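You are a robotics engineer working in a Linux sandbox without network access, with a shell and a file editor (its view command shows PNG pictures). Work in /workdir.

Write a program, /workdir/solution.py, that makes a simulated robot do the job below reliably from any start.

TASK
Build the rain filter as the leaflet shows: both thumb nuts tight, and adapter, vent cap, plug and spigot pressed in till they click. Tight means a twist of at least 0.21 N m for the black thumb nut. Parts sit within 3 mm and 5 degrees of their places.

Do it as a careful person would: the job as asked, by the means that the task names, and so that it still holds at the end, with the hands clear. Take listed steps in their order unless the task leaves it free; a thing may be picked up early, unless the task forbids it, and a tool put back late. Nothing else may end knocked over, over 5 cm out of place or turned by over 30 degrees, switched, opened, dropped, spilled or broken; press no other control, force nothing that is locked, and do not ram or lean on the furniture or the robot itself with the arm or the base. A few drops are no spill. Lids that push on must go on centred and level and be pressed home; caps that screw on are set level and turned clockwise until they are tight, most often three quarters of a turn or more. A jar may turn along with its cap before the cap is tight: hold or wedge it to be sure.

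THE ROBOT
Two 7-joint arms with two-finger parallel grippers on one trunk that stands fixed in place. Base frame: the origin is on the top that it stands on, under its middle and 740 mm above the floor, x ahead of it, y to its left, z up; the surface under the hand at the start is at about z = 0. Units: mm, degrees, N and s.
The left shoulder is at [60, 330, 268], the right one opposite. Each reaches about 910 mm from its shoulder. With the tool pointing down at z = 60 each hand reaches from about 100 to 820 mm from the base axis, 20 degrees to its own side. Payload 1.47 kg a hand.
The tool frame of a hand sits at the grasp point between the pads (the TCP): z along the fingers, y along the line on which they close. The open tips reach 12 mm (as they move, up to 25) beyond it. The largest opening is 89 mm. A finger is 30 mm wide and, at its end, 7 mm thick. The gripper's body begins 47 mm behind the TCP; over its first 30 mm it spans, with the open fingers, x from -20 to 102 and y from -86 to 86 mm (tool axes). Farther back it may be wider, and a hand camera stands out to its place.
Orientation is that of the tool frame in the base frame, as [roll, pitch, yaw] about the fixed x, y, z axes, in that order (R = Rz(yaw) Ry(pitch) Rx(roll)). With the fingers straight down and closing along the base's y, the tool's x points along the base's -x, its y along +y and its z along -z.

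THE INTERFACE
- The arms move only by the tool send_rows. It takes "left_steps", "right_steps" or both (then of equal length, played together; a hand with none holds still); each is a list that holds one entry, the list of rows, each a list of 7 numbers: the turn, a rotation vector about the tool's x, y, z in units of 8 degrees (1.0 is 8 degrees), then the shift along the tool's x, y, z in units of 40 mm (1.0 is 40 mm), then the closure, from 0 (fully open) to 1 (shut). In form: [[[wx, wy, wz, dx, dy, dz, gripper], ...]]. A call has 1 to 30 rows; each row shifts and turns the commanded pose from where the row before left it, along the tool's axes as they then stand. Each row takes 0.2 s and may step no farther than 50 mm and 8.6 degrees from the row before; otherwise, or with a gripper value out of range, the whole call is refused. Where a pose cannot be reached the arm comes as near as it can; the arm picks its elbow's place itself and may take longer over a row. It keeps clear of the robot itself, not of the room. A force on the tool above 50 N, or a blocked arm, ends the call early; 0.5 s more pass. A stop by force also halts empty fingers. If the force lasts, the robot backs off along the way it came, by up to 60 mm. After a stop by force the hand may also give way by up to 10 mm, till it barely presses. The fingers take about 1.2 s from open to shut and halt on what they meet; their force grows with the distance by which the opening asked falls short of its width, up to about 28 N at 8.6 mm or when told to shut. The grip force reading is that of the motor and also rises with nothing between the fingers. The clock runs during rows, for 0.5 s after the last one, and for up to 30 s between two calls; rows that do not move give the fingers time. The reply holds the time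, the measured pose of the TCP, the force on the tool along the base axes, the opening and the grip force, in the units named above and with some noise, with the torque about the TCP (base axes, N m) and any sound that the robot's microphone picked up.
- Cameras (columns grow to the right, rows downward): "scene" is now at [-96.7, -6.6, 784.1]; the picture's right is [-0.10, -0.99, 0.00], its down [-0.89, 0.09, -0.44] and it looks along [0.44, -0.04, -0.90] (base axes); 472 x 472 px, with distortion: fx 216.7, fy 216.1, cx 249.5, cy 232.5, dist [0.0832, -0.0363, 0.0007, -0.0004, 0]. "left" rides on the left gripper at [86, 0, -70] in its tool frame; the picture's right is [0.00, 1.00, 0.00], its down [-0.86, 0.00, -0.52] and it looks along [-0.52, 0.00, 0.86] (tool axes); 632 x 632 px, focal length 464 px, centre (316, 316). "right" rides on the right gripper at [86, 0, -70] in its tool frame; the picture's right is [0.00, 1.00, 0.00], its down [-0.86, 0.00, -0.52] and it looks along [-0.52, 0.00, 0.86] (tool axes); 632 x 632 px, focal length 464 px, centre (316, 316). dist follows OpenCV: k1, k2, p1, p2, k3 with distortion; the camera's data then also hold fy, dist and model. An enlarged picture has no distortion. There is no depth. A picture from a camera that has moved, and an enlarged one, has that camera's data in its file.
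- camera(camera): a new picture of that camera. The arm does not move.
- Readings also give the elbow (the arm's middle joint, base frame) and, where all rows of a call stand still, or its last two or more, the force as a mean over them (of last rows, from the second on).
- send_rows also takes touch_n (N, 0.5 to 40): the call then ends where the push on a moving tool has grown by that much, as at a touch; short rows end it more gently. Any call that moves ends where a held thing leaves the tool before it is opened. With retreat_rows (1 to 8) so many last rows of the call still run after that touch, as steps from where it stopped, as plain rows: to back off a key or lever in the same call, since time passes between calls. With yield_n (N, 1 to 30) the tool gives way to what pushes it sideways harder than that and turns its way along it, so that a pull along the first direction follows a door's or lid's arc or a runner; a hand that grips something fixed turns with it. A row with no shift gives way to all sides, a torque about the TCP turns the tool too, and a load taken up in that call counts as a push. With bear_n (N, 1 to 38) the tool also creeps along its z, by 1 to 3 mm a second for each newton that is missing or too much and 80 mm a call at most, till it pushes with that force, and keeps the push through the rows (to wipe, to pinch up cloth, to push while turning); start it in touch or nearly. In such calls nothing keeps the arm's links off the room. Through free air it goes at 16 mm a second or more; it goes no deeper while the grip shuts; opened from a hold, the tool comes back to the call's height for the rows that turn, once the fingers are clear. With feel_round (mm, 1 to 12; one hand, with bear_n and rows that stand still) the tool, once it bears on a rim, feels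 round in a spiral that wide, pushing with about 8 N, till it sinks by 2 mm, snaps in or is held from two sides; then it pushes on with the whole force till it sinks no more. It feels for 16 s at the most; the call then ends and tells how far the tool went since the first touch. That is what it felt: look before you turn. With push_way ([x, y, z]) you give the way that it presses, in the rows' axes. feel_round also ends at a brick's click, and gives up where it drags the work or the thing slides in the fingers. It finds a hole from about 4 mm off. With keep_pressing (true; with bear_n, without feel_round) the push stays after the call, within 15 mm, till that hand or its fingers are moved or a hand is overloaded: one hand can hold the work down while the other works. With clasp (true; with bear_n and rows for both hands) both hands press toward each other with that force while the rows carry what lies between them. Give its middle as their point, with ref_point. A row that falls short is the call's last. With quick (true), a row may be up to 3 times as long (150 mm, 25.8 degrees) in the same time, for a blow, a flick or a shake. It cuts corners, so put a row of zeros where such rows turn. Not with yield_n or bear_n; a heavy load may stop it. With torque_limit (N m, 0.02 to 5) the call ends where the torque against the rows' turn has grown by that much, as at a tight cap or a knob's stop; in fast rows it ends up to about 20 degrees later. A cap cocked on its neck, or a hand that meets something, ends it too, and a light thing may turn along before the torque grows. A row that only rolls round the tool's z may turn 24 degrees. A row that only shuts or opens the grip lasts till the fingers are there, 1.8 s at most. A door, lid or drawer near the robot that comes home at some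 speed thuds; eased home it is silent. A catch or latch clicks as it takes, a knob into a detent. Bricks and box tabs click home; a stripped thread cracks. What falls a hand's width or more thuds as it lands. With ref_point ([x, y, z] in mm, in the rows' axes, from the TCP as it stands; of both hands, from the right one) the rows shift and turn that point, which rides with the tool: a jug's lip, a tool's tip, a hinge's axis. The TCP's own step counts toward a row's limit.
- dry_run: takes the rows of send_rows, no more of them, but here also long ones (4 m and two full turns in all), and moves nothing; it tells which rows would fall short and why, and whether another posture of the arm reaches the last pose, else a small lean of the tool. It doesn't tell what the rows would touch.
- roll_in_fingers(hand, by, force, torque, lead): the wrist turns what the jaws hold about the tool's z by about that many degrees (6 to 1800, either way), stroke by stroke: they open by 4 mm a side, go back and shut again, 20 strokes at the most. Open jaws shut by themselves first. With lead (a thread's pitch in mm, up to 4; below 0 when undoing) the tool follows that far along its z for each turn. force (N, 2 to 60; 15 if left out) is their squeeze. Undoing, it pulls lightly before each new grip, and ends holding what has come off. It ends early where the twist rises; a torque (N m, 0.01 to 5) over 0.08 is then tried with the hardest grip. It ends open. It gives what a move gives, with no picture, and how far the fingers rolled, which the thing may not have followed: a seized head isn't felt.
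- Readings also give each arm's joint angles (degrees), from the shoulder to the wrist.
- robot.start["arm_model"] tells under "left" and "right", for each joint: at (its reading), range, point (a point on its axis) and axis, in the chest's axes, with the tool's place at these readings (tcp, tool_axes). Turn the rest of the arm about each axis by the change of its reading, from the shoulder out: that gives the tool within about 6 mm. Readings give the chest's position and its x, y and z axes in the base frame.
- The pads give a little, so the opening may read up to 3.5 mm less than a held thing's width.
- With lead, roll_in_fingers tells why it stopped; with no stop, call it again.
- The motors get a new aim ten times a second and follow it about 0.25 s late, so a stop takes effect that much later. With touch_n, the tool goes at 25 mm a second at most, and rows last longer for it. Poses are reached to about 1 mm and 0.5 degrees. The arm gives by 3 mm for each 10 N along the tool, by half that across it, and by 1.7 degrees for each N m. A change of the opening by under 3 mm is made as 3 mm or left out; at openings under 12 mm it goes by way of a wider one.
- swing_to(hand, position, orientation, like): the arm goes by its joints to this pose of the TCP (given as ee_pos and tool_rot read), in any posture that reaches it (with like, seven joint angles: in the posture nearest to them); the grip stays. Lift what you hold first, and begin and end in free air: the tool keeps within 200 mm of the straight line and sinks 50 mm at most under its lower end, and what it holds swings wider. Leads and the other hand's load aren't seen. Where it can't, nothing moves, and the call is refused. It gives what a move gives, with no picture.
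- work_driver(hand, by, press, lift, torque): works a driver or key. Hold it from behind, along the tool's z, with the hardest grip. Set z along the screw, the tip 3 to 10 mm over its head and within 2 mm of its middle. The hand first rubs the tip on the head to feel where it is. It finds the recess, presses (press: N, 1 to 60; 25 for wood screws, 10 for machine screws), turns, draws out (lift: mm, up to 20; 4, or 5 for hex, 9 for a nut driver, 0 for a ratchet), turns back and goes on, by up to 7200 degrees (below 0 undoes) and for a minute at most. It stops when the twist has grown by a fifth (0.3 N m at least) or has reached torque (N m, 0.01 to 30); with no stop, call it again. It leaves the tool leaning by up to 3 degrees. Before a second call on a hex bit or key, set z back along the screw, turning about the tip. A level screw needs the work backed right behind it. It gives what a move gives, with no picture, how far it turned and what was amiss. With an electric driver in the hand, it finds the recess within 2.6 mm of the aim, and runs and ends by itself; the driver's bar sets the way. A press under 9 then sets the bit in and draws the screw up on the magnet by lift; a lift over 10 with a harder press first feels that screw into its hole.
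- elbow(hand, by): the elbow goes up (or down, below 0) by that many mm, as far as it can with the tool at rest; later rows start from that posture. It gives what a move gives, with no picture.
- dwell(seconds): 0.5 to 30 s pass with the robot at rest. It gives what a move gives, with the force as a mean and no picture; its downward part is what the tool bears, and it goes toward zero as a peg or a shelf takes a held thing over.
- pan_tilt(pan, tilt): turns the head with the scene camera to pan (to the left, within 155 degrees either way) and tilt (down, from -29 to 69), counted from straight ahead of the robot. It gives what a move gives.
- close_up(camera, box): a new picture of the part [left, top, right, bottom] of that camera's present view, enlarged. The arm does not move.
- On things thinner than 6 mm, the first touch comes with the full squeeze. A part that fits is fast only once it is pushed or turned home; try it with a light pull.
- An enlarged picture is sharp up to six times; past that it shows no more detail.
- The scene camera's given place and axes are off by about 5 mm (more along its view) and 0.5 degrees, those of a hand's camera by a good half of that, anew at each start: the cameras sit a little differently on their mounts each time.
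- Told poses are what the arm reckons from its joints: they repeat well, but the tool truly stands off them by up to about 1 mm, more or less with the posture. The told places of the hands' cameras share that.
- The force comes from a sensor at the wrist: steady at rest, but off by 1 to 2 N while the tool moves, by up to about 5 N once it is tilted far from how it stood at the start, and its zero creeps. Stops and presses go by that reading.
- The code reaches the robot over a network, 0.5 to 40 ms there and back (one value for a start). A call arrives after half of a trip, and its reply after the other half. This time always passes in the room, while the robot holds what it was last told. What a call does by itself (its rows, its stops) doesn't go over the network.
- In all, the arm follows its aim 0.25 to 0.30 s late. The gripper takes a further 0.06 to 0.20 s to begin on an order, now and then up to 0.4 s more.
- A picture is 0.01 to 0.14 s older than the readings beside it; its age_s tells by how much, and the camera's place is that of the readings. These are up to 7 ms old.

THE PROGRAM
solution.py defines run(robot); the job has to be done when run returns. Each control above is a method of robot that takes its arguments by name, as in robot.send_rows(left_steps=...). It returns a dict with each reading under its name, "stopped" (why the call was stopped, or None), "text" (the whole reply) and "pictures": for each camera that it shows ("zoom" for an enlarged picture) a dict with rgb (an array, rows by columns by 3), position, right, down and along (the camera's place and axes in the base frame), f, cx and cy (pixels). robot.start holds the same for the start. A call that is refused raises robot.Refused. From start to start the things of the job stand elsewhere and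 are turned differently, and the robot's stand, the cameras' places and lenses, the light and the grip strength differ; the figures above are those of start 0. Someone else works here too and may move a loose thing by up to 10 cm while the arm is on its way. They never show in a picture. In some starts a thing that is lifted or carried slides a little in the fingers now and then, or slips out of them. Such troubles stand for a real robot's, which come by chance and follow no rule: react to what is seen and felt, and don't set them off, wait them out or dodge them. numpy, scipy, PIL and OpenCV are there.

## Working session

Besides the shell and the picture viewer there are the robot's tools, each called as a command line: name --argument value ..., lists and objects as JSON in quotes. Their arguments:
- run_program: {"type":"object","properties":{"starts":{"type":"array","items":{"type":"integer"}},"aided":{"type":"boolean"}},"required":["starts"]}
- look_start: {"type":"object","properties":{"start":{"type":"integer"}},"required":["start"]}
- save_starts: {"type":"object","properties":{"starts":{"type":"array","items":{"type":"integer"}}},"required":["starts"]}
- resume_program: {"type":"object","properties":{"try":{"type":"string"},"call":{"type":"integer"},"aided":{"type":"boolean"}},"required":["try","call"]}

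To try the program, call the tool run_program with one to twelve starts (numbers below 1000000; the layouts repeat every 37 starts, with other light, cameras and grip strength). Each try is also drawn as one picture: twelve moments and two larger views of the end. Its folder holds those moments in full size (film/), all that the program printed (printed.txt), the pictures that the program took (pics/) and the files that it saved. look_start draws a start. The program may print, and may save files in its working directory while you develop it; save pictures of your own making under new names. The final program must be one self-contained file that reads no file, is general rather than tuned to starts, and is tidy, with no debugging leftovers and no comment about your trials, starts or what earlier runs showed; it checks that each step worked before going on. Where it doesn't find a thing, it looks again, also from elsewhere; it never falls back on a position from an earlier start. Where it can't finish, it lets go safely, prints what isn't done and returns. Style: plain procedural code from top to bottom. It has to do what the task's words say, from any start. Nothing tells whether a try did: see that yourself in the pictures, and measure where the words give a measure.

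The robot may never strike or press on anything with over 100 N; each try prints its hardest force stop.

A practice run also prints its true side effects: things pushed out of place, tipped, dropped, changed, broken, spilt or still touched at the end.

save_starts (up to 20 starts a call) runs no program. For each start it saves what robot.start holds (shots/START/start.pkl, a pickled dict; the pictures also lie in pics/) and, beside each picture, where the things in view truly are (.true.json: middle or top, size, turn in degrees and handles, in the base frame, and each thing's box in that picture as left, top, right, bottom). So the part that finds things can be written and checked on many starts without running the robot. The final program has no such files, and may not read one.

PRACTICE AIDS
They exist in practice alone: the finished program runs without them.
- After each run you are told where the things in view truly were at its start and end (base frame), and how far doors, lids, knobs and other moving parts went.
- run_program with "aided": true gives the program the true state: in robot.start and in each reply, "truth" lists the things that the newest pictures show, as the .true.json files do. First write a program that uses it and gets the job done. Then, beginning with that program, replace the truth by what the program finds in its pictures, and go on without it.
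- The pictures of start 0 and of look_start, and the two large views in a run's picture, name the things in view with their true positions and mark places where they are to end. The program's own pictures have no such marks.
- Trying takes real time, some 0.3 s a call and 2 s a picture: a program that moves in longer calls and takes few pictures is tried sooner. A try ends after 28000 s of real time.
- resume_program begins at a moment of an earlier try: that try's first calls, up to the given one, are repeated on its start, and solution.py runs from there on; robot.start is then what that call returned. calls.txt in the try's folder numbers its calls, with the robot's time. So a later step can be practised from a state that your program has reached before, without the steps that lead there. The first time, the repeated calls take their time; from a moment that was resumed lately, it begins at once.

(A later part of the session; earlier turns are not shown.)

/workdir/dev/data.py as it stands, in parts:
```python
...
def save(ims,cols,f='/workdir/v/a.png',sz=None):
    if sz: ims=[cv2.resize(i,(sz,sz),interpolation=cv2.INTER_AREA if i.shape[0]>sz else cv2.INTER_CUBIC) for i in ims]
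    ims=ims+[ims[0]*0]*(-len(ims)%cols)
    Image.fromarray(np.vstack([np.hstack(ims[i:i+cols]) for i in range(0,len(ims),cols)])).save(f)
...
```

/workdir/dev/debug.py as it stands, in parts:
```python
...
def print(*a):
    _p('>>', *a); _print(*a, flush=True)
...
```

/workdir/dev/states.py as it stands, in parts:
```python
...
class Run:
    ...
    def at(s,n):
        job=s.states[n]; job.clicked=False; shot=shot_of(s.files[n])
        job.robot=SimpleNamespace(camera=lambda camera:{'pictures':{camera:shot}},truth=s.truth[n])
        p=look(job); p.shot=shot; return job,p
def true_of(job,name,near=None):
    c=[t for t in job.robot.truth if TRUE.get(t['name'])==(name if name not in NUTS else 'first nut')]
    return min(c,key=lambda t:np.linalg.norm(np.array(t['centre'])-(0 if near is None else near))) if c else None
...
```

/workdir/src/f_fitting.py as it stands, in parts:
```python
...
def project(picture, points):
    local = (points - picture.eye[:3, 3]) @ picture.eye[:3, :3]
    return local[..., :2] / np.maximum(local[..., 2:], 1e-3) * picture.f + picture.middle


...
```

run_program --starts '[37,53,71,64,41,42,43,45,46,47,48,49]' --aided true

```text
start 37: the program ran to its end; ended at 1065 s after 699 calls; force stops 0; side effects: none; picture: runs/024_start37/film.png
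truly, at the start (base frame, mm): weir plate middle [365.0, 200.0, 44.0], turned -90.0 degrees; coarse screen middle [365.0, 158.0, 44.0], turned -90.0 degrees; fine screen middle [365.0, 242.0, 44.0], turned -90.0 degrees; leaf basket middle [116.0, -92.0, 36.0], turned 15.0 degrees; float ball middle [392.0, -269.0, 26.0], turned -138.0 degrees; filter lid middle [390.0, -60.0, 64.0], turned -90.0 degrees; black thumb nut middle [510.0, -348.0, 8.0], turned 134.0 degrees; black thumb nut middle [190.0, -85.0, 8.0], turned -107.0 degrees; downspout adapter middle [127.0, 223.0, 22.0], turned -59.0 degrees; vent cap middle [45.0, -172.0, 10.0], turned -71.0 degrees; drain plug middle [241.0, -292.0, 25.0], turned -90.0 degrees; hose spigot middle [307.0, -318.0, 21.0], turned -68.0 degrees; filter leaflet middle [607.0, -22.0, 133.0], turned -81.0 degrees
truly, at the end (base frame, mm): leaf basket middle [260.0, 11.0, 56.0], turned 29.0 degrees; filter lid middle [260.0, -61.0, 109.0], turned -90.0 degrees; black thumb nut middle [260.0, 78.0, 108.0], turned 177.0 degrees; black thumb nut middle [260.0, -198.0, 108.0], turned -26.0 degrees; downspout adapter middle [260.0, 11.0, 124.0], turned 90.0 degrees; vent cap middle [260.0, -143.0, 110.0], turned 5.0 degrees; drain plug middle [194.0, 12.0, 42.0], turned -90.0 degrees; hose spigot middle [185.0, -142.0, 60.0], turned -90.0 degrees
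coarse screen: it has slid in the fingers
vent cap: it is not where it was
the rain filter is built

start 53: the program ran to its end; ended at 1285 s after 618 calls; force stops 0; side effects: none; picture: runs/024_start53/film.png
truly, at the start (base frame, mm): weir plate middle [365.0, 700.0, 44.0], turned -90.0 degrees; coarse screen middle [365.0, 658.0, 44.0], turned -90.0 degrees; fine screen middle [365.0, 742.0, 44.0], turned -90.0 degrees; leaf basket middle [57.0, 610.0, 36.0], turned -15.0 degrees; float ball middle [476.0, 376.0, 18.0], turned -4.0 degrees; filter lid middle [390.0, 440.0, 64.0], turned -90.0 degrees; black thumb nut middle [76.0, 101.0, 8.0], turned 128.0 degrees; black thumb nut middle [466.0, 171.0, 8.0], turned 86.0 degrees; downspout adapter middle [247.0, 683.0, 22.0], turned -152.0 degrees; vent cap middle [311.0, 49.0, 10.0], turned -140.0 degrees; drain plug middle [306.0, 167.0, 21.0], turned -95.0 degrees; hose spigot middle [239.0, 168.0, 21.0], turned -95.0 degrees; brass thumb nut middle [250.0, -185.0, 113.0], turned -90.0 degrees; steel roller middle [250.0, -185.0, 78.0], turned 90.0 degrees; roller leaflet middle [584.0, -270.0, 133.0], turned -90.0 degrees; cracked roller middle [245.0, -50.0, 20.0], turned -90.0 degrees
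truly, at the end (base frame, mm): filter lid middle [260.0, 439.0, 109.0], turned -90.0 degrees; black thumb nut middle [260.0, 302.0, 108.0], turned 109.0 degrees; vent cap middle [260.0, 357.0, 110.0], turned -113.0 degrees; hose spigot middle [239.0, 168.0, 21.0], turned -95.0 degrees
basket: it has slid in the fingers
weir plate: the hand was stopped: stopped in row 5 (left hand): the held thing left the tool; the commanded pose is now the measured one
first nut: it has slid in the fingers
spigot: no hand can take it
spigot: no hand can take it
spigot: no hand can take it
spigot: no hand can take it
spigot: no hand can take it
spigot: no hand can take it
spigot: no hand can take it
spigot: no hand can take it
spigot: no hand can take it
spigot: no hand can take it
spigot: no hand can take it
spigot: no hand can take it
spigot: no hand can take it
spigot: no hand can take it
giving up: the spigot could not be fitted
not done: spigot

start 71: the program ran to its end; ended at 1367 s after 651 calls; force stops 0; side effects: none; picture: runs/024_start71/film.png
truly, at the start (base frame, mm): weir plate middle [365.0, 700.0, 44.0], turned -90.0 degrees; coarse screen middle [365.0, 658.0, 44.0], turned -90.0 degrees; fine screen middle [365.0, 742.0, 44.0], turned -90.0 degrees; leaf basket middle [171.0, 521.0, 36.0], turned -33.0 degrees; float ball middle [478.0, 446.0, 18.0], turned -101.0 degrees; filter lid middle [390.0, 440.0, 64.0], turned -90.0 degrees; black thumb nut middle [144.0, 171.0, 8.0], turned -130.0 degrees; black thumb nut middle [376.0, 289.0, 8.0], turned -165.0 degrees; downspout adapter middle [130.0, 703.0, 22.0], turned 64.0 degrees; vent cap middle [28.0, 144.0, 10.0], turned 37.0 degrees; drain plug middle [268.0, 210.0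, 22.0], turned -88.0 degrees; hose spigot middle [275.0, 140.0, 21.0], turned -68.0 degrees; brass thumb nut middle [250.0, -185.0, 113.0], turned -90.0 degrees; steel roller middle [250.0, -185.0, 78.0], turned 90.0 degrees; cracked roller middle [245.0, -50.0, 20.0], turned -90.0 degrees; nylon roller middle [250.0, -185.0, 44.0], turned 90.0 degrees
truly, at the end (base frame, mm): filter lid middle [261.0, 440.0, 109.0], turned -90.0 degrees; black thumb nut middle [260.0, 302.0, 108.0], turned -175.0 degrees; vent cap middle [260.0, 358.0, 110.0], turned -57.0 degrees; hose spigot middle [275.0, 140.0, 21.0], turned -68.0 degrees
vent cap: it lies otherwise than it seemed to
spigot: no hand can take it
spigot: no hand can take it
spigot: no hand can take it
spigot: no hand can take it
spigot: no hand can take it
spigot: no hand can take it
spigot: no hand can take it
spigot: no hand can take it
spigot: no hand can take it
spigot: no hand can take it
spigot: no hand can take it
spigot: no hand can take it
spigot: no hand can take it
spigot: no hand can take it
giving up: the spigot could not be fitted
not done: spigot

start 64: the program ran to its end; ended at 1014 s after 664 calls; force stops 0; side effects: none; picture: runs/024_start64/film.png
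truly, at the start (base frame, mm): weir plate middle [365.0, 400.0, 44.0], turned -90.0 degrees; coarse screen middle [365.0, 358.0, 44.0], turned -90.0 degrees; fine screen middle [365.0, 442.0, 44.0], turned -90.0 degrees; leaf basket middle [119.0, 126.0, 36.0], turned -128.0 degrees; float ball middle [463.0, -176.0, 18.0], turned -166.0 degrees; filter lid middle [390.0, 140.0, 64.0], turned -90.0 degrees; black thumb nut middle [371.0, -165.0, 16.0], turned -49.0 degrees; black thumb nut middle [171.0, 14.0, 8.0], turned 88.0 degrees; vent cap middle [238.0, -37.0, 12.0], turned 142.0 degrees; drain plug middle [327.0, -114.0, 21.0], turned -94.0 degrees; hose spigot middle [256.0, -132.0, 21.0], turned -79.0 degrees; filter leaflet middle [573.0, 238.0, 133.0], turned -84.0 degrees; folded crew t-shirt middle [359.0, 688.0, 29.0], turned -89.0 degrees
truly, at the end (base frame, mm): leaf basket middle [260.0, 212.0, 56.0], turned -160.0 degrees; filter lid middle [260.0, 140.0, 109.0], turned -90.0 degrees; black thumb nut middle [260.0, 278.0, 108.0], turned -4.0 degrees; black thumb nut middle [260.0, 2.0, 108.0], turned 139.0 degrees; downspout adapter middle [260.0, 212.0, 124.0], turned -90.0 degrees; vent cap middle [261.0, 59.0, 122.0], turned 165.0 degrees; drain plug middle [327.0, -114.0, 21.0], turned -94.0 degrees; hose spigot middle [256.0, -132.0, 21.0], turned -79.0 degrees
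weir plate: it has slid in the fingers
vent cap: it lies otherwise than it seemed to
vent cap: the fingers did not close on it
vent cap: it lies otherwise than it seemed to
vent cap: no hand can take it
vent cap: it has slid in the fingers
vent cap: the fingers met something on the way to it
vent cap: the fingers met something on the way to it
vent cap: the fingers met something on the way to it
vent cap: the fingers met something on the way to it
vent cap: the fingers met something on the way to it
vent cap: the fingers met something on the way to it
vent cap: the fingers met something on the way to it
vent cap: the fingers met something on the way to it
vent cap: the fingers met something on the way to it
giving up: the vent cap could not be fitted
not done: vent cap, plug, spigot

start 41: the program ran to its end; ended at 908 s after 633 calls; force stops 0; side effects: none; picture: runs/024_start41/film.png
truly, at the start (base frame, mm): weir plate middle [365.0, 300.0, 44.0], turned -90.0 degrees; coarse screen middle [365.0, 258.0, 44.0], turned -90.0 degrees; fine screen middle [365.0, 342.0, 44.0], turned -90.0 degrees; leaf basket middle [259.0, 266.0, 36.0], turned -168.0 degrees; float ball middle [186.0, -332.0, 18.0], turned -27.0 degrees; filter lid middle [390.0, 40.0, 64.0], turned -90.0 degrees; black thumb nut middle [133.0, -148.0, 8.0], turned -55.0 degrees; black thumb nut middle [196.0, -128.0, 8.0], turned 40.0 degrees; downspout adapter middle [36.0, 151.0, 22.0], turned 55.0 degrees; vent cap middle [449.0, -109.0, 10.0], turned 25.0 degrees; drain plug middle [267.0, -215.0, 21.0], turned -113.0 degrees; hose spigot middle [342.0, -216.0, 21.0], turned -75.0 degrees; filter leaflet middle [611.0, -28.0, 133.0], turned -90.0 degrees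; folded crew t-shirt middle [358.0, 588.0, 29.0], turned -89.0 degrees; folded crew t-shirt middle [365.0, 591.0, 9.0], turned -91.0 degrees
truly, at the end (base frame, mm): leaf basket middle [261.0, 112.0, 56.0], turned 178.0 degrees; filter lid middle [259.0, 39.0, 109.0], turned -90.0 degrees; black thumb nut middle [260.0, -98.0, 108.0], turned -83.0 degrees; black thumb nut middle [260.0, 178.0, 108.0], turned 84.0 degrees; downspout adapter middle [259.0, 111.0, 124.0], turned -90.0 degrees; vent cap middle [259.0, -43.0, 110.0], turned 12.0 degrees; drain plug middle [194.0, 112.0, 42.0], turned -90.0 degrees; hose spigot middle [185.0, -42.0, 60.0], turned -90.0 degrees
ball: it has slid in the fingers
ball: this grip does not suit its place
the rain filter is built

start 42: the program ran to its end; ended at 965 s after 621 calls; force stops 0; side effects: none; picture: runs/024_start42/film.png
truly, at the start (base frame, mm): weir plate middle [365.0, 200.0, 44.0], turned -90.0 degrees; coarse screen middle [365.0, 158.0, 44.0], turned -90.0 degrees; fine screen middle [365.0, 242.0, 44.0], turned -90.0 degrees; leaf basket middle [103.0, 151.0, 36.0], turned 51.0 degrees; float ball middle [177.0, -227.0, 18.0], turned 172.0 degrees; filter lid middle [390.0, -60.0, 64.0], turned -90.0 degrees; black thumb nut middle [149.0, -147.0, 8.0], turned -138.0 degrees; black thumb nut middle [345.0, -459.0, 8.0], turned -24.0 degrees; downspout adapter middle [256.0, 248.0, 22.0], turned -159.0 degrees; vent cap middle [452.0, -238.0, 10.0], turned -128.0 degrees; drain plug middle [271.0, -313.0, 21.0], turned -87.0 degrees; hose spigot middle [233.0, -364.0, 25.0], turned -90.0 degrees; filter leaflet middle [617.0, -153.0, 133.0], turned -92.0 degrees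; folded crew t-shirt middle [358.0, 488.0, 29.0], turned -89.0 degrees
truly, at the end (base frame, mm): leaf basket middle [260.0, 13.0, 56.0], turned 51.0 degrees; filter lid middle [260.0, -60.0, 109.0], turned -90.0 degrees; black thumb nut middle [260.0, -198.0, 108.0], turned -103.0 degrees; black thumb nut middle [260.0, 78.0, 108.0], turned 43.0 degrees; downspout adapter middle [260.0, 12.0, 124.0], turned 90.0 degrees; vent cap middle [260.0, -142.0, 110.0], turned -76.0 degrees; drain plug middle [194.0, 12.0, 42.0], turned -90.0 degrees; hose spigot middle [185.0, -142.0, 60.0], turned -90.0 degrees
vent cap: it lies otherwise than it seemed to
the rain filter is built

start 43: the program ran to its end; ended at 847 s after 596 calls; force stops 0; side effects: none; picture: runs/024_start43/film.png
truly, at the start (base frame, mm): weir plate middle [365.0, 100.0, 44.0], turned -90.0 degrees; coarse screen middle [365.0, 58.0, 44.0], turned -90.0 degrees; fine screen middle [365.0, 142.0, 44.0], turned -90.0 degrees; leaf basket middle [259.0, 71.0, 36.0], turned 92.0 degrees; float ball middle [438.0, -359.0, 18.0], turned 44.0 degrees; filter lid middle [390.0, -160.0, 64.0], turned -90.0 degrees; black thumb nut middle [121.0, -101.0, 8.0], turned 7.0 degrees; black thumb nut middle [151.0, -216.0, 8.0], turned 32.0 degrees; downspout adapter middle [137.0, 125.0, 22.0], turned -81.0 degrees; drain plug middle [256.0, -419.0, 21.0], turned -89.0 degrees; hose spigot middle [233.0, -464.0, 25.0], turned -90.0 degrees; filter leaflet middle [619.0, -277.0, 133.0], turned -89.0 degrees; cracked roller middle [245.0, -650.0, 20.0], turned -90.0 degrees
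truly, at the end (base frame, mm): leaf basket middle [261.0, -88.0, 56.0], turned 92.0 degrees; filter lid middle [261.0, -160.0, 109.0], turned -90.0 degrees; black thumb nut middle [260.0, -22.0, 108.0], turned 8.0 degrees; black thumb nut middle [260.0, -298.0, 108.0], turned -7.0 degrees; downspout adapter middle [261.0, -88.0, 124.0], turned -90.0 degrees; vent cap middle [261.0, -242.0, 110.0], turned 73.0 degrees; drain plug middle [194.0, -88.0, 42.0], turned -90.0 degrees; hose spigot middle [185.0, -242.0, 60.0], turned -90.0 degrees
the rain filter is built

start 45: the program ran to its end; ended at 2764 s after 1686 calls; force stops 0; side effects: none; picture: runs/024_start45/film.png
truly, at the start (base frame, mm): weir plate middle [365.0, 300.0, 44.0], turned -90.0 degrees; coarse screen middle [365.0, 258.0, 44.0], turned -90.0 degrees; fine screen middle [365.0, 342.0, 44.0], turned -90.0 degrees; leaf basket middle [132.0, 210.0, 36.0], turned 100.0 degrees; float ball middle [451.0, -276.0, 18.0], turned -93.0 degrees; filter lid middle [390.0, 40.0, 64.0], turned -90.0 degrees; black thumb nut middle [480.0, -112.0, 8.0], turned 62.0 degrees; black thumb nut middle [492.0, 25.0, 8.0], turned 40.0 degrees; downspout adapter middle [396.0, 200.0, 22.0], turned 175.0 degrees; vent cap middle [280.0, -380.0, 10.0], turned 112.0 degrees; drain plug middle [329.0, -210.0, 21.0], turned -64.0 degrees; hose spigot middle [349.0, -266.0, 21.0], turned -95.0 degrees; filter leaflet middle [643.0, 77.0, 133.0], turned -89.0 degrees
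truly, at the end (base frame, mm): leaf basket middle [260.0, 112.0, 56.0], turned 86.0 degrees; filter lid middle [259.0, 39.0, 109.0], turned -90.0 degrees; black thumb nut middle [260.0, -98.0, 108.0], turned 6.0 degrees; black thumb nut middle [260.0, 178.0, 108.0], turned -6.0 degrees; downspout adapter middle [259.0, 111.0, 124.0], turned -90.0 degrees; vent cap middle [338.0, -459.0, 10.0], turned 112.0 degrees; drain plug middle [329.0, -210.0, 21.0], turned -64.0 degrees; hose spigot middle [349.0, -266.0, 21.0], turned -95.0 degrees
vent cap: the fingers did not close on it
vent cap: it is not where it was
vent cap: no hand can take it
vent cap: it is nowhere to be seen
vent cap: it is nowhere to be seen
vent cap: it is nowhere to be seen
vent cap: it is nowhere to be seen
vent cap: it is nowhere to be seen
vent cap: it is nowhere to be seen
vent cap: it is nowhere to be seen
vent cap: it is nowhere to be seen
vent cap: it is nowhere to be seen
vent cap: it is nowhere to be seen
vent cap: it is nowhere to be seen
giving up: the vent cap could not be fitted
not done: vent cap, plug, spigot

start 46: the program ran to its end; ended at 803 s after 564 calls; force stops 0; side effects: none; picture: runs/024_start46/film.png
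truly, at the start (base frame, mm): weir plate middle [365.0, 300.0, 44.0], turned -90.0 degrees; coarse screen middle [365.0, 258.0, 44.0], turned -90.0 degrees; fine screen middle [365.0, 342.0, 44.0], turned -90.0 degrees; leaf basket middle [152.0, 150.0, 36.0], turned -57.0 degrees; float ball middle [170.0, 50.0, 18.0], turned 65.0 degrees; filter lid middle [390.0, 40.0, 64.0], turned -90.0 degrees; black thumb nut middle [356.0, -349.0, 8.0], turned 82.0 degrees; black thumb nut middle [438.0, -321.0, 8.0], turned 98.0 degrees; downspout adapter middle [479.0, 346.0, 22.0], turned -2.0 degrees; vent cap middle [346.0, -92.0, 10.0], turned 62.0 degrees; drain plug middle [297.0, -215.0, 21.0], turned -73.0 degrees; hose spigot middle [233.0, -264.0, 25.0], turned -90.0 degrees; filter leaflet middle [593.0, 37.0, 133.0], turned -96.0 degrees
truly, at the end (base frame, mm): leaf basket middle [260.0, 113.0, 56.0], turned -72.0 degrees; filter lid middle [260.0, 40.0, 109.0], turned -90.0 degrees; black thumb nut middle [260.0, -98.0, 108.0], turned 103.0 degrees; black thumb nut middle [260.0, 178.0, 108.0], turned 158.0 degrees; downspout adapter middle [260.0, 112.0, 124.0], turned -90.0 degrees; vent cap middle [260.0, -42.0, 110.0], turned 62.0 degrees; drain plug middle [194.0, 112.0, 42.0], turned -90.0 degrees; hose spigot middle [185.0, -42.0, 60.0], turned -90.0 degrees
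the rain filter is built

start 47: the program ran to its end; ended at 937 s after 628 calls; force stops 0; side effects: none; picture: runs/024_start47/film.png
truly, at the start (base frame, mm): weir plate middle [365.0, 200.0, 44.0], turned -90.0 degrees; coarse screen middle [365.0, 158.0, 44.0], turned -90.0 degrees; fine screen middle [365.0, 242.0, 44.0], turned -90.0 degrees; leaf basket middle [121.0, 147.0, 36.0], turned -41.0 degrees; float ball middle [171.0, -225.0, 18.0], turned 12.0 degrees; filter lid middle [390.0, -60.0, 64.0], turned -90.0 degrees; black thumb nut middle [281.0, -448.0, 8.0], turned -160.0 degrees; black thumb nut middle [471.0, -348.0, 8.0], turned -99.0 degrees; downspout adapter middle [487.0, 135.0, 22.0], turned -165.0 degrees; vent cap middle [360.0, -365.0, 18.0], turned -85.0 degrees; drain plug middle [298.0, -352.0, 21.0], turned 85.0 degrees; cracked roller middle [245.0, -550.0, 20.0], turned -90.0 degrees; brass thumb nut middle [250.0, -685.0, 113.0], turned -90.0 degrees; tie bar middle [250.0, -770.0, 99.0], turned -90.0 degrees; filter leaflet middle [644.0, -60.0, 133.0], turned -90.0 degrees
truly, at the end (base frame, mm): leaf basket middle [260.0, 13.0, 56.0], turned -56.0 degrees; filter lid middle [260.0, -61.0, 109.0], turned -90.0 degrees; black thumb nut middle [260.0, 78.0, 108.0], turned -86.0 degrees; black thumb nut middle [260.0, -198.0, 108.0], turned -94.0 degrees; downspout adapter middle [260.0, 11.0, 124.0], turned -90.0 degrees; vent cap middle [260.0, -143.0, 110.0], turned -39.0 degrees; drain plug middle [194.0, 12.0, 42.0], turned 90.0 degrees; hose spigot middle [185.0, -142.0, 60.0], turned -90.0 degrees
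the rain filter is built

start 48: the program ran to its end; ended at 868 s after 614 calls; force stops 0; side effects: none; picture: runs/024_start48/film.png
truly, at the start (base frame, mm): weir plate middle [365.0, 400.0, 44.0], turned -90.0 degrees; coarse screen middle [365.0, 358.0, 44.0], turned -90.0 degrees; fine screen middle [365.0, 442.0, 44.0], turned -90.0 degrees; leaf basket middle [462.0, 411.0, 36.0], turned -178.0 degrees; float ball middle [442.0, -149.0, 18.0], turned -174.0 degrees; filter lid middle [390.0, 140.0, 64.0], turned -90.0 degrees; black thumb nut middle [132.0, 61.0, 8.0], turned 158.0 degrees; black thumb nut middle [354.0, -68.0, 16.0], turned 1.0 degrees; downspout adapter middle [482.0, 300.0, 22.0], turned 72.0 degrees; vent cap middle [144.0, -169.0, 10.0], turned 147.0 degrees; drain plug middle [302.0, -116.0, 21.0], turned -91.0 degrees; hose spigot middle [233.0, -164.0, 25.0], turned -90.0 degrees; folded crew t-shirt middle [359.0, 688.0, 29.0], turned -89.0 degrees; folded crew t-shirt middle [366.0, 691.0, 9.0], turned -91.0 degrees; filter leaflet middle [646.0, 147.0, 133.0], turned -89.0 degrees
truly, at the end (base frame, mm): leaf basket middle [260.0, 212.0, 56.0], turned 106.0 degrees; float ball middle [259.0, 58.0, 38.0], turned 141.0 degrees; filter lid middle [259.0, 139.0, 109.0], turned -90.0 degrees; black thumb nut middle [260.0, 2.0, 108.0], turned 137.0 degrees; black thumb nut middle [260.0, 278.0, 108.0], turned 0.0 degrees; downspout adapter middle [259.0, 211.0, 124.0], turned 90.0 degrees; vent cap middle [259.0, 57.0, 110.0], turned 162.0 degrees; drain plug middle [194.0, 212.0, 42.0], turned -90.0 degrees; hose spigot middle [185.0, 58.0, 60.0], turned -90.0 degrees
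spigot: it lies otherwise than it seemed to
the rain filter is built

start 49: the program ran to its end; ended at 970 s after 646 calls; force stops 0; side effects: none; picture: runs/024_start49/film.png
truly, at the start (base frame, mm): weir plate middle [365.0, 250.0, 44.0], turned -90.0 degrees; coarse screen middle [365.0, 208.0, 44.0], turned -90.0 degrees; fine screen middle [365.0, 292.0, 44.0], turned -90.0 degrees; leaf basket middle [478.0, 212.0, 36.0], turned 98.0 degrees; float ball middle [283.0, -190.0, 18.0], turned 177.0 degrees; filter lid middle [390.0, -10.0, 64.0], turned -90.0 degrees; black thumb nut middle [66.0, -152.0, 8.0], turned 157.0 degrees; black thumb nut middle [439.0, -176.0, 8.0], turned 0.0 degrees; downspout adapter middle [203.0, 189.0, 22.0], turned -64.0 degrees; vent cap middle [479.0, -311.0, 10.0], turned -118.0 degrees; drain plug middle [311.0, -284.0, 21.0], turned 117.0 degrees; hose spigot middle [263.0, -314.0, 21.0], turned -98.0 degrees; filter leaflet middle [644.0, -16.0, 133.0], turned -91.0 degrees
truly, at the end (base frame, mm): leaf basket middle [260.0, 63.0, 56.0], turned 113.0 degrees; filter lid middle [260.0, -10.0, 109.0], turned -90.0 degrees; black thumb nut middle [260.0, -148.0, 108.0], turned 88.0 degrees; black thumb nut middle [260.0, 128.0, 108.0], turned -117.0 degrees; downspout adapter middle [261.0, 62.0, 124.0], turned -90.0 degrees; vent cap middle [260.0, -92.0, 110.0], turned -72.0 degrees; drain plug middle [194.0, 62.0, 42.0], turned 90.0 degrees; hose spigot middle [185.0, -92.0, 60.0], turned -90.0 degrees
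first nut: it does not sit in its place
plug: this grip does not suit its place
the rain filter is built
```

```bash
cd /workdir && for k in 64 45 37; do echo "=== $k"; grep -n "find vent" runs/024_start$k/debug.txt | head -1;  sed -n '/MOUNT vent cap/,/MOUNT plug/p' runs/024_start$k/debug.txt | cut -c1-170 | head -60; done
```

```text
=== 64
18:[63 84s]   find vent cap n=9 0.51 1.0s at [237.5 -34.8  11. ] err [-0.5  2.2 -1. ] tilt 10/90
[464 690s] == MOUNT vent cap
[464 690s]   plan vent cap left lean 0 span 24 open 46 cost 3.9 staged False 0.2s
[469 697s]   find vent cap n=1 0.46 0.1s at [238.7 -33.9  11. ] err [ 0.7  3.1 -1. ] tilt 10/90
[471 698s]   find vent cap n=2 0.47 0.3s at [238.7 -36.1  13.1] err [0.7 0.9 1.1] tilt 23/90
[471 698s]   !! take: it lies otherwise than it seemed to
[471 698s] >> vent cap: it lies otherwise than it seemed to
[472 700s]   plan vent cap left lean 0 span 24 open 46 cost 3.4 staged False 0.2s
[475 702s]   find vent cap n=1 0.40 6.9s at [236.8 -35.2  13.1] err [-1.2  1.8  1.1] tilt 23/90
[477 710s]   find vent cap n=2 0.38 10.4s at [236.7 -34.9  13.1] err [-1.3  2.1  1.1] tilt 23/90
[482 727s]   feel short 0.2 F [-1.2 -0.4  0.4] 
[484 729s]   !! take: the fingers did not close on it
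[484 729s] >> vent cap: the fingers did not close on it
[485 731s]   plan vent cap left lean 0 span 24 open 31 cost 4.0 staged False 0.2s
[489 734s]   find vent cap n=1 0.31 3.5s at [236.  -37.   13.7] err [-1.  -0.   1.7] tilt 143/90
[489 734s]   !! take: it lies otherwise than it seemed to
[489 734s] >> vent cap: it lies otherwise than it seemed to
[489 734s]   !! plan_fetch: no hand can take it
[489 734s] >> vent cap: no hand can take it
[489 734s]   search vent cap
[496 775s]   find vent cap n=2 0.70 2.1s at [237.4 -33.7  11.9] err [ 0.4  3.3 -0.1] tilt 90/90
[496 775s]   plan vent cap left lean -102 span 24 open 46 cost 12.6 staged True 24.3s
[500 805s]   find vent cap n=1 0.82 0.1s at [237.9 -33.5  11.9] err [ 0.9  3.5 -0.1] tilt 90/90
[502 807s]   find vent cap n=2 0.80 0.3s at [238.1 -33.7  11.9] err [ 1.1  3.3 -0.1] tilt 90/90
[503 809s]   feel short 0.3 F [-0.2  0.3  0.7] 
[506 812s]   took w=23.5 at [238.  -34.4  81.8] err [ 2.   2.6 -0.2] tilt 90/90
[511 818s]   hold [0.6 0.1 0.1] at [439.8 -20.8  50.2] err [ 2.8  0.2 -0.8] tilt 90/90
[514 820s]   hold [0.6 0.1 0.1] at [440.  -20.8  26.3] err [ 3.   0.2 -0.7] tilt 90/90
[520 827s]   feel short 3.6 F [0.  0.2 0.7] 
[522 830s]   plan vent cap left lean -65 span 24 open 46 cost 17.2 staged False 11.3s
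[526 845s]   find vent cap n=1 0.93 0.1s at [439.4 -21.8  11.9] err [ 2.4 -0.8 -0.1] tilt 90/90
[528 846s]   find vent cap n=2 0.81 0.2s at [439.4 -21.6  11.8] err [ 2.4 -0.6 -0.2] tilt 90/90
[533 853s]   feel short -0.1 F [-0.6  0.5  0. ] 
[536 856s]   took w=23.2 at [439.3 -22.1  81.1] err [ 2.3 -0.1  0.1] tilt 90/89
[539 861s]   !! check_hold: it has slid in the fingers
[539 861s]   !! put: it has slid in the fingers
[539 861s] >> vent cap: it has slid in the fingers
[541 863s]   hold [0.2 0.  0. ] at [259.7  58.  147.1] err [ -0.3  -0.  -10.9] tilt 0/176
[541 863s]   housing 0.52 [259.3 140.1   0.3] -0.14
[546 867s]   hold [0.2 0.  0. ] at [259.9  58.4 128.7] err [ -1.1   0.4 -10.3] tilt 0/177
[546 867s]   housing 0.49 [259.3 139.9   0.3] -0.07
[552 875s]   feel short 3.4 F [-2.1  0.4  0.9] 
[558 882s]   PUSH clicked False F [ 0.3 -1.5 25.9] 
[563 887s]   housing 0.48 [259.1 139.8   0.3] -0.01
[567 893s]   housing 0.57 [259.2 139.6   0. ] -0.06
[567 893s]   seat [0.4 0.3 0.2] at [259.3  57.8 111.6] err [ -1.7  -0.2 -10.4] tilt 0/180
[574 903s]   housing 0.53 [259.5 140.2  -0.2] -0.16
[579 909s]   feel short 5.5 F [-0.5  0.6  1.4] 
[579 909s]   !! press: the fingers met something on the way to it
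[579 909s] >> vent cap: the fingers met something on the way to it
[581 911s]   housing 0.55 [259.3 140.4   0. ] -0.13
[581 911s]   seat [0.3 1.7 0.4] at [259.2  58.4 111.6] err [ -1.8   0.4 -10.4] tilt 0/180
[585 914s]   housing 0.55 [259.5 140.1  -0. ] -0.11
[588 919s]   feel short 5.0 F [-0.3  0.5  1.7] 
[588 919s]   !! press: the fingers met something on the way to it
[588 919s] >> vent cap: the fingers met something on the way to it
[590 921s]   housing 0.55 [259.5 140.3   0.1] -0.09
[590 921s]   seat [0.3 1.8 0.7] at [259.5  58.3 111.6] err [ -1.5   1.3 -10.4] tilt 0/180
[594 925s]   housing 0.58 [259.5 140.2  -0.4] -0.06
[599 932s]   feel short 5.6 F [-0.3  0.   1.5] 
[599 932s]   !! press: the fingers met something on the way to it
=== 45
18:[63 80s]   find vent cap n=9 0.77 0.8s at [ 281.3 -379.1    9.6] err [ 1.3  0.9 -0.4] tilt 0/0
[471 697s] == MOUNT vent cap
[471 697s]   plan vent cap left lean -12 span 24 open 46 cost 5.3 staged False 0.8s
[477 706s]   find vent cap n=1 0.83 0.1s at [ 281.1 -381.3    9.5] err [ 1.1 -1.3 -0.5] tilt 0/0
[480 708s]   find vent cap n=2 0.43 7.3s at [ 281.1 -381.3    9.5] err [-56.9  77.7  -0.5] tilt 0/0
[484 720s]   feel short 0.4 F [-1.2 -0.2 -0.2] 
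[486 723s]   !! take: the fingers did not close on it
[486 723s] >> vent cap: the fingers did not close on it
[487 725s]   plan vent cap left lean 12 span 24 open 46 cost 4.1 staged False 1.0s
[490 730s]   find vent cap n=1 0.00 3.9s NONE
[490 730s]   !! take: it is not where it was
[490 730s] >> vent cap: it is not where it was
[490 730s]   search vent cap
[497 741s]   find vent cap n=2 0.00 8.2s NONE
[500 753s]   find vent cap n=3 0.00 6.3s NONE
[509 776s]   find vent cap n=4 0.00 7.5s NONE
[538 814s]   find vent cap n=13 0.39 16.7s at [705.3 300.9  11.8] err [367.3 759.9   1.8] tilt 86/0
[538 814s]   !! plan_fetch: no hand can take it
[538 814s] >> vent cap: no hand can take it
[538 814s]   search vent cap
[550 854s]   find vent cap n=2 0.00 4.2s NONE
[553 861s]   find vent cap n=3 0.00 5.5s NONE
[556 869s]   find vent cap n=4 0.00 7.2s NONE
[584 905s]   find vent cap n=13 0.00 14.1s NONE
[614 954s]   find vent cap n=13 0.00 12.1s NONE
[645 1004s]   find vent cap n=13 0.00 15.9s NONE
[645 1004s]   !! search: it is nowhere to be seen
[645 1004s] >> vent cap: it is nowhere to be seen
[645 1004s]   search vent cap
[654 1036s]   find vent cap n=2 0.00 3.8s NONE
[657 1043s]   find vent cap n=3 0.00 5.3s NONE
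[660 1051s]   find vent cap n=4 0.00 5.8s NONE
[688 1084s]   find vent cap n=13 0.00 14.9s NONE
[718 1132s]   find vent cap n=13 0.00 9.0s NONE
[749 1179s]   find vent cap n=13 0.00 12.3s NONE
[749 1179s]   !! search: it is nowhere to be seen
[749 1179s] >> vent cap: it is nowhere to be seen
[749 1179s]   search vent cap
[758 1207s]   find vent cap n=2 0.00 3.1s NONE
[761 1213s]   find vent cap n=3 0.00 4.0s NONE
[764 1220s]   find vent cap n=4 0.00 4.6s NONE
[792 1254s]   find vent cap n=13 0.00 14.8s NONE
[822 1303s]   find vent cap n=13 0.00 10.3s NONE
[853 1351s]   find vent cap n=13 0.00 13.7s NONE
[853 1351s]   !! search: it is nowhere to be seen
[853 1351s] >> vent cap: it is nowhere to be seen
[853 1351s]   search vent cap
[862 1380s]   find vent cap n=2 0.00 3.4s NONE
[865 1386s]   find vent cap n=3 0.00 5.0s NONE
[868 1394s]   find vent cap n=4 0.00 5.6s NONE
[896 1426s]   find vent cap n=13 0.00 11.3s NONE
[926 1472s]   find vent cap n=13 0.00 8.1s NONE
[957 1520s]   find vent cap n=13 0.00 12.0s NONE
[957 1520s]   !! search: it is nowhere to be seen
[957 1520s] >> vent cap: it is nowhere to be seen
[957 1520s]   search vent cap
[966 1547s]   find vent cap n=2 0.00 3.7s NONE
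[969 1553s]   find vent cap n=3 0.00 4.5s NONE
[972 1560s]   find vent cap n=4 0.00 5.0s NONE
[1000 1592s]   find vent cap n=13 0.00 13.5s NONE
[1030 1640s]   find vent cap n=13 0.00 8.4s NONE
=== 37
18:[65 92s]   find vent cap n=9 0.23 15.9s at [264.6 100.7  16.7] err [219.6 272.7   6.7] tilt 38/0
[503 779s] == MOUNT vent cap
[503 779s]   plan vent cap right lean 0 span 24 open 46 cost 8.3 staged False 2.9s
[508 787s]   find vent cap n=1 0.00 3.8s NONE
[508 787s]   !! take: it is not where it was
[508 787s] >> vent cap: it is not where it was
[508 787s]   search vent cap
[515 799s]   find vent cap n=2 0.00 10.2s NONE
[518 814s]   find vent cap n=3 0.00 7.8s NONE
[521 826s]   find vent cap n=4 0.00 7.1s NONE
[548 862s]   find vent cap n=13 0.76 1.5s at [  45.3 -173.1    9.5] err [ 0.3 -1.1 -0.5] tilt 0/0
[548 862s]   plan vent cap left lean 0 span 24 open 46 cost 3.2 staged False 0.3s
[559 890s]   find vent cap n=1 0.97 0.1s at [  44.1 -172.7    9.5] err [-0.9 -0.7 -0.5] tilt 0/0
[561 891s]   find vent cap n=2 0.96 0.3s at [  44.2 -172.7    9.4] err [-0.8 -0.7 -0.6] tilt 0/0
[566 898s]   feel short 1.0 F [ 0.3  0.1 -0.2] 
[569 900s]   took w=23.9 at [  44.3 -171.9   79. ] err [-0.7  0.1 -0. ] tilt 0/0
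[573 906s]   hold [0.6 0.1 0. ] at [ 259.2 -143.6  145.7] err [-0.8 -0.6 -0.3] tilt 0/0
[573 906s]   housing 0.57 [259.5 -61.3  -0.8] -0.08
[575 907s]   hold [0.6 0.1 0. ] at [ 259.4 -143.3  128.8] err [-0.6 -0.3 -0.2] tilt 1/1
[575 907s]   housing 0.57 [259.4 -61.1  -1. ] -0.09
[581 915s]   feel short 4.0 F [-0.2  0.1  0.1] 
[587 922s]   PUSH clicked False F [-0.9  2.4 20. ] 
[595 931s]   housing 0.56 [259.5 -61.   -0.9] -0.14
[595 931s]   seat [0.9 0.2 0.2] at [ 259.1 -143.   111.1] err [ 0.1  0.  -0.9] tilt 0/0
[601 937s]   housing 0.52 [259.4 -61.1  -0.8] -0.16
[605 943s]   feel short -0.2 F [-0.2 -0.3 -0.6] 
[607 945s]   feel short 4.9 F [-0.1  0.2  0.1] 
[612 951s]   PUSH clicked True F [-1.2  5.  21. ] 
[619 959s] == MOUNT plug
```

```bash
cd /workdir && cat dev/states.py dev/data.py dev/why.py dev/t37.py dev/t35.py dev/mkresume.py; for k in 53 71; do sed -n '/MOUNT spigot/,$p' runs/024_start$k/debug.txt | cut -c1-170 | head -8; done
```

```text
exec(open('/workdir/dev/data.py').read())
np.set_printoptions(precision=1,suppress=True,linewidth=170)
def read_states(run):
    out={}
    with open(f'/workdir/runs/{run}/states.pkl','rb') as f:
        while True:
            try: n,tag,d=pickle.load(f)
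            except EOFError: return out
            out[(n+1) if tag=='look' else (n,tag)]=SimpleNamespace(**d)
class Run:
    def __init__(s,run):
        s.run=run; s.states=read_states(run); s.log=read_log(run)
        fs=sorted(f for f in glob.glob(f'/workdir/runs/{run}/pics/*.png') if not os.path.basename(f).startswith('000'))
        s.files=dict(zip([n for n,name,a,r in s.log if name=='camera'],fs)); s.truth={n:r.get('truth',[]) for n,name,a,r in s.log}
    def at(s,n):
        job=s.states[n]; job.clicked=False; shot=shot_of(s.files[n])
        job.robot=SimpleNamespace(camera=lambda camera:{'pictures':{camera:shot}},truth=s.truth[n])
        p=look(job); p.shot=shot; return job,p
def true_of(job,name,near=None):
    c=[t for t in job.robot.truth if TRUE.get(t['name'])==(name if name not in NUTS else 'first nut')]
    return min(c,key=lambda t:np.linalg.norm(np.array(t['centre'])-(0 if near is None else near))) if c else None
def now_at(R,n):
    return [r for k,name,a,r in R.log if k<=n and 'left_ee_pos' in r and name!='camera'][-1]
def job_at(R,n):
    key=max((k for k in R.states if (k if isinstance(k,int) else k[0])<=n),key=lambda k:k if isinstance(k,int) else k[0]+0.5)
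    job=R.states[key]; job.now=now_at(R,n); return job
exec(open('/workdir/dev/lib.py').read())
from PIL import Image
import os
def read_log(run):
    out=[]
    with open(f'/workdir/runs/{run}/log.pkl','rb') as f:
        while True:
            try: out.append(pickle.load(f))
            except EOFError: return out
def shot_of(f):
    j=json.load(open(f[:-4]+'.json')); j['rgb']=np.array(Image.open(f).convert('RGB')); return j
def pose_of(r,h): return frame(r[h+'_ee_pos'],Rotation.from_euler('xyz',r[h+'_tool_rot'],degrees=True).as_matrix())
NOM=frame((86,0,-70),turn(y=-31)[:3,:3]@turn(z=90)[:3,:3])
def load_run(run):
    log=read_log(run); fs=sorted(f for f in glob.glob(f'/workdir/runs/{run}/pics/*.png') if not os.path.basename(f).startswith('000'))
    st=log[0][3]; told={h:inverse(pose_of(st,h))@camera_pose(json.load(open(f'/workdir/runs/{run}/pics/000_{h}.json'))) for h in HANDS}
    shots=[];now=st;T={}
    for n,name,a,r in log:
        for t in r.get('truth',[]): T.setdefault((t['name'],tuple(np.round(np.array(t['centre'])/8))if 'nut' in t['name'] else 0),t)
        if name=='camera':
            f=fs[len(shots)]; h=a['camera']; s=shot_of(f); s.update(file=f,hand=h,opening=now[h+'_grip_width'],tool=pose_of(now,h),ctool=camera_pose(s)@inverse(NOM),truth=r.get('truth'),n=n,now=now); shots.append(s)
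        elif 'time_s' in r and 'left_ee_pos' in r: now=r
    return SimpleNamespace(start=st,told=told,shots=shots,things=list(T.values()),log=log,run=run)
def pic_of(s,mount):
    p=picture_from(s,s['tool'],mount,s['opening']); p.shot=s; return p
def draw(p,shapes,hiders=[],step=2,k=1,gam=0.7,crop=None):
    im=cv2.resize((255*(p.shot['rgb']/255.)**gam).astype(np.uint8),None,fx=k,fy=k,interpolation=cv2.INTER_CUBIC)
    for i,sh in enumerate(shapes):
        P,t=visible_outline(p,sh,hiders,step)
        for u,v in (project(p,P)+0.5)*k-0.5: cv2.circle(im,(int(round(u)),int(round(v))),1 if k>2 else 0,[(255,0,255),(0,255,255),(255,255,0)][i%3],-1)
    return im
def save(ims,cols,f='/workdir/v/a.png',sz=None):
    if sz: ims=[cv2.resize(i,(sz,sz),interpolation=cv2.INTER_AREA if i.shape[0]>sz else cv2.INTER_CUBIC) for i in ims]
    ims=ims+[ims[0]*0]*(-len(ims)%cols)
    Image.fromarray(np.vstack([np.hstack(ims[i:i+cols]) for i in range(0,len(ims),cols)])).save(f)
SURVEYS=[f'014_start{k}' for k in(3,7,14,16,19,25,27,29,31,34,4,13)]
def fingers_of(p): return placed(finger_shape(p.opening),p.tool)
def pic_of(s,mount,arms=None):
    rob=[]
    if arms:
        for h in HANDS: rob+=[ball(r,frame(p)) for r,p,l in zip(arms[h]['ball_radius'],link_balls(arms[h],s['now'][h+'_joint angles'])[0],arms[h]['ball_link']) if l<4]
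    p=picture_from(s,s['tool']@mount,placed(finger_shape(s['opening']),s['tool'])+rob); p.shot=s; p.tool=s['tool']; p.opening=s['opening']; return p
def err(n,a,b):
    c=np.array([0,0,MID.get(n,0)]); d=carry(a,c)-carry(b,c); t=np.degrees(np.arccos(np.clip(a[:3,2]@b[:3,2],-1,1)))
    y=heading((inverse(b)@a)[:3,0]); y=(y+90)%180-90 if n in('adapter',*SLOTS,'lid','housing','leaflet') else 0
    return f'd={np.round(d,1)} tilt={0 if n=="ball" else t:.0f} yaw={y:.1f}'
exec(open('/workdir/dev/lib.py').read())
np.set_printoptions(precision=1,suppress=True,linewidth=150)
def setup(k,upto):
    st=start_of(k); P=true_places(truth_of(k)); P.update(true_fixtures(P))
    for n in('plug','spigot'):
        if n in P and P[n][0,2]>0: P[n]=P[n]@shift(z=2*MID[n])@turn(x=180)
    job=SimpleNamespace(now=st,arms={h:describe_arm(st,h) for h in HANDS},places=P,held=None,working='right',failures=[])
    for n in SEATS:
        if n==upto: return job
        P[n]=seat_of(job,n).pose
def why(job,n,goal=None):
    P=job.places; g=goal or seat_of(job,n); ob=room(job,without=[n])
    near={m:round(float(clearance(placed(SHAPES[m],P[m]),carry(P[n],SKINS[n]))),1) for m in P if m!=n}
    print(n,(inverse(P['housing'])@P[n])[:3,3],'axis',P[n][:3,2],{m:v for m,v in near.items() if v<25})
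    o=[]
    for grip in GRIPS[n]:
        t=hand_options(job,n,P[n],grip,ob,(22.,13.,7.),40*UP); p=hand_options(job,n,g.pose,grip,ob,(12.,6.),-g.way*g.lead/2)
        if len(t[0]): o.append(f"{grip.lean}:{len(t[0])}{''.join(h[0] for h in HANDS if best_option(job,h,t,ob,LIFT*UP))}>{len(p[0])}{''.join(h[0] for h in HANDS if best_option(job,h,p,ob,-g.way*g.lead))}")
    print('   ',' '.join(o))
if __name__=='__main__' and len(sys.argv)>1 and ':' in sys.argv[1]:
  for a in sys.argv[1:]:
    k,n=a.split(':'); print(k,end=' '); why(setup(int(k),n),n)
# true and best false score over the surveys
exec(open('/workdir/dev/t35.py').read())
_ls=likely_spots
for run in RUNS[12:][int(sys.argv[1])::int(sys.argv[2])]:
    job,pics,T=survey_of(run); out=[]
    for name in sys.argv[3:]:
        name=name.replace('_',' '); job.places.pop(name,None)
        true=[np.array(t['centre']) for t in T if TRUE.get(t['name'])==name]
        off=lambda P:min(np.linalg.norm(carry(P,[0,0,MID[name]])-c) for c in true)
        likely_spots=_ls; t=time.time(); ok=find_part(job,name,pics); o=f'{name} {job.score:.2f} off {off(job.places[name]) if ok else -1:.1f} tilt {np.degrees(np.arccos(job.places[name][2,2].clip(-1,1))) if ok else 0:.0f} {time.time()-t:.0f}s'
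        keep=job.places.pop(name,None)
        likely_spots=lambda *a:[s for s in _ls(*a) if min(np.linalg.norm((s-c)[:2]) for c in true)>40]
        ok=find_part(job,name,pics,0.05); o+=f' false {job.score:.2f} {job.places[name][:3,3].round() if ok else ""}'
        job.places[name]=keep
        out.append(o)
    print(run,*out,sep=' | ',flush=True)
# recall of likely_spots and true / false scores over the surveys
exec(open('/workdir/dev/states.py').read())
def survey_of(run):
    R=Run(run); key=min(k for k in R.states if not isinstance(k,int)); job=R.states[key]
    ns=[n for n in R.states if isinstance(n,int) and n<=key[0] and 'anything' not in R.states[n].places]
    T=[]
    for n in ns:
        for t in R.truth[n]:
            if not any(o['name']==t['name'] and np.allclose(o['centre'],t['centre'],atol=3) for o in T): T.append(t)
    return job,[R.at(n)[1] for n in ns],T
RUNS=sorted(os.path.basename(r) for r in glob.glob('/workdir/runs/021_*')+glob.glob('/workdir/runs/016_*'))
if sys.argv[0].endswith('t35.py'):
  for run in RUNS[int(sys.argv[1])::int(sys.argv[2])]:
    job,pics,T=survey_of(run); out=[]
    for name in sys.argv[3:]:
        name=name.replace('_',' '); job.places.pop(name,None)
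        true=[np.array(t['centre']) for t in T if TRUE.get(t['name'])==name]
        spots=likely_spots(job,name,pics)
        rank=[k for k,s in enumerate(spots) if any(np.linalg.norm((s-c)[:2])<14 for c in true)]
        out.append(f'{name} {rank}')
    print(run,*out,flush=True)
# mkresume.py RUN PART [extra.py]: build a solution.py that goes on from the mount of PART (or from call N) in RUN
exec(open('/workdir/dev/states.py').read())
import base64, subprocess, zlib
run,part=sys.argv[1:3]; R=Run(run)
if part.isdigit(): n=int(part); job=job_at(R,n); part=[p for p in SEATS if p not in job.seated][0] if len(sys.argv)<5 else sys.argv[4]
else: n=[k[0] for k in R.states if not isinstance(k,int) and k[1]==part][0]; job=R.states[(n,part)]
blob=base64.b64encode(zlib.compress(pickle.dumps(vars(job)))).decode()
open('/workdir/dev/_resume.py','w').write(f'''
import base64 as _b64, zlib as _zlib
def _go(job):
    try:
        for name in list(SEATS)[list(SEATS).index({part!r}):]: mount(job, name)
    except Trouble as t: print('giving up', t)
    let_go(job)
def _run(robot):
    job = new_job_like(robot, _pickle.loads(_zlib.decompress(_b64.b64decode({blob!r}))))
    _J[0] = job; robot.n = {n}
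    _go(job)
def new_job_like(robot, d):
    job = SimpleNamespace(**d); job.robot = robot; job.chance = np.random.default_rng(0)
    if 'left_ee_pos' in robot.start: job.now = robot.start
    return job
''')
subprocess.run(['/workdir/dev/dbg.sh','dev/_resume.py']+[a for a in sys.argv[3:4] if a!='-'])
print('resume',run,'at call',n)
[533 780s] == MOUNT spigot
[533 780s]   !! plan_fetch: no hand can take it
[533 780s] >> spigot: no hand can take it
[533 780s]   search spigot
[542 822s]   find spigot n=2 0.65 1.3s at [238.2 167.8  20.8] err [-0.8 -0.2 -0.2] tilt 90/90
[542 822s]   !! plan_fetch: no hand can take it
[542 822s] >> spigot: no hand can take it
[542 822s]   search spigot
[567 859s] == MOUNT spigot
[567 859s]   !! plan_fetch: no hand can take it
[567 859s] >> spigot: no hand can take it
[567 859s]   search spigot
[575 900s]   find spigot n=2 0.59 1.3s at [275.9 140.   20.9] err [ 0.9  0.  -0.1] tilt 90/90
[575 900s]   !! plan_fetch: no hand can take it
[575 900s] >> spigot: no hand can take it
[575 900s]   search spigot
```

```bash
cd /workdir && cat > dev/t40.py <<'E'
exec(open('/workdir/dev/states.py').read())
R=Run('024_start64'); ims=[]
for n in [k for k in R.states if isinstance(k,int) and 464<k<545]:
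    job,p=R.at(n); t=true_of(job,'vent cap')
    if not t: continue
    u,v=project(p,np.array(t['centre'],float)); s=int(28*p.f/np.linalg.norm(p.eye[:3,3]-t['centre']))
    im=cv2.getRectSubPix(p.shot['rgb'],(2*s,2*s),(float(u),float(v))); im=cv2.resize(im,(240,240),interpolation=cv2.INTER_CUBIC)
    cv2.putText(im,str(n),(3,14),0,0.5,(255,255,0)); ims.append(im); print(n,t['centre'],t['tilt'],t['yaw'],p.eye[:3,3])
save(ims,6)
E
OMP_NUM_THREADS=1 python3 dev/t40.py
```

```text
469 [238.0, -37.0, 12.0] 90 142.0 [ 216.2 -129.8  147.4]
471 [238.0, -37.0, 12.0] 90 142.0 [ 222.8 -125.8  112.5]
475 [238.0, -37.0, 12.0] 90 142.0 [ 245.7 -168.1  116.1]
477 [238.0, -37.0, 12.0] 90 142.0 [ 241.4 -153.9   83.8]
489 [237.0, -37.0, 12.0] 90 142.0 [ 263.6 -164.   116.6]
492 [237.0, -37.0, 12.0] 90 142.0 [237.3 -42.8 330.6]
496 [237.0, -37.0, 12.0] 90 142.0 [ 72.7 -42.8 285.9]
500 [237.0, -37.0, 12.0] 90 142.0 [ 145.3 -101.8  135.2]
502 [237.0, -37.0, 12.0] 90 142.0 [ 157.1 -102.2  101.9]
505 [237.0, -37.0, 12.0] 90 142.0 [ 164.9 -101.5   78. ]
511 [437.0, -21.0, 51.0] 90 90.0 [340.5 -22.7 117.5]
514 [437.0, -21.0, 27.0] 90 90.0 [340.6 -22.6  93.5]
526 [437.0, -21.0, 12.0] 90 90.0 [434.6 -22.7 179.1]
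528 [437.0, -21.0, 12.0] 90 90.0 [419.9 -24.3 147.5]
535 [437.0, -22.0, 12.0] 89 90.0 [409.3 -24.5 124.7]
539 [260.0, 57.0, 144.0] 179 -166.0 [358.5   3.2 115.7]
541 [260.0, 58.0, 158.0] 176 164.0 [318.6 -39.4 136.5]
```

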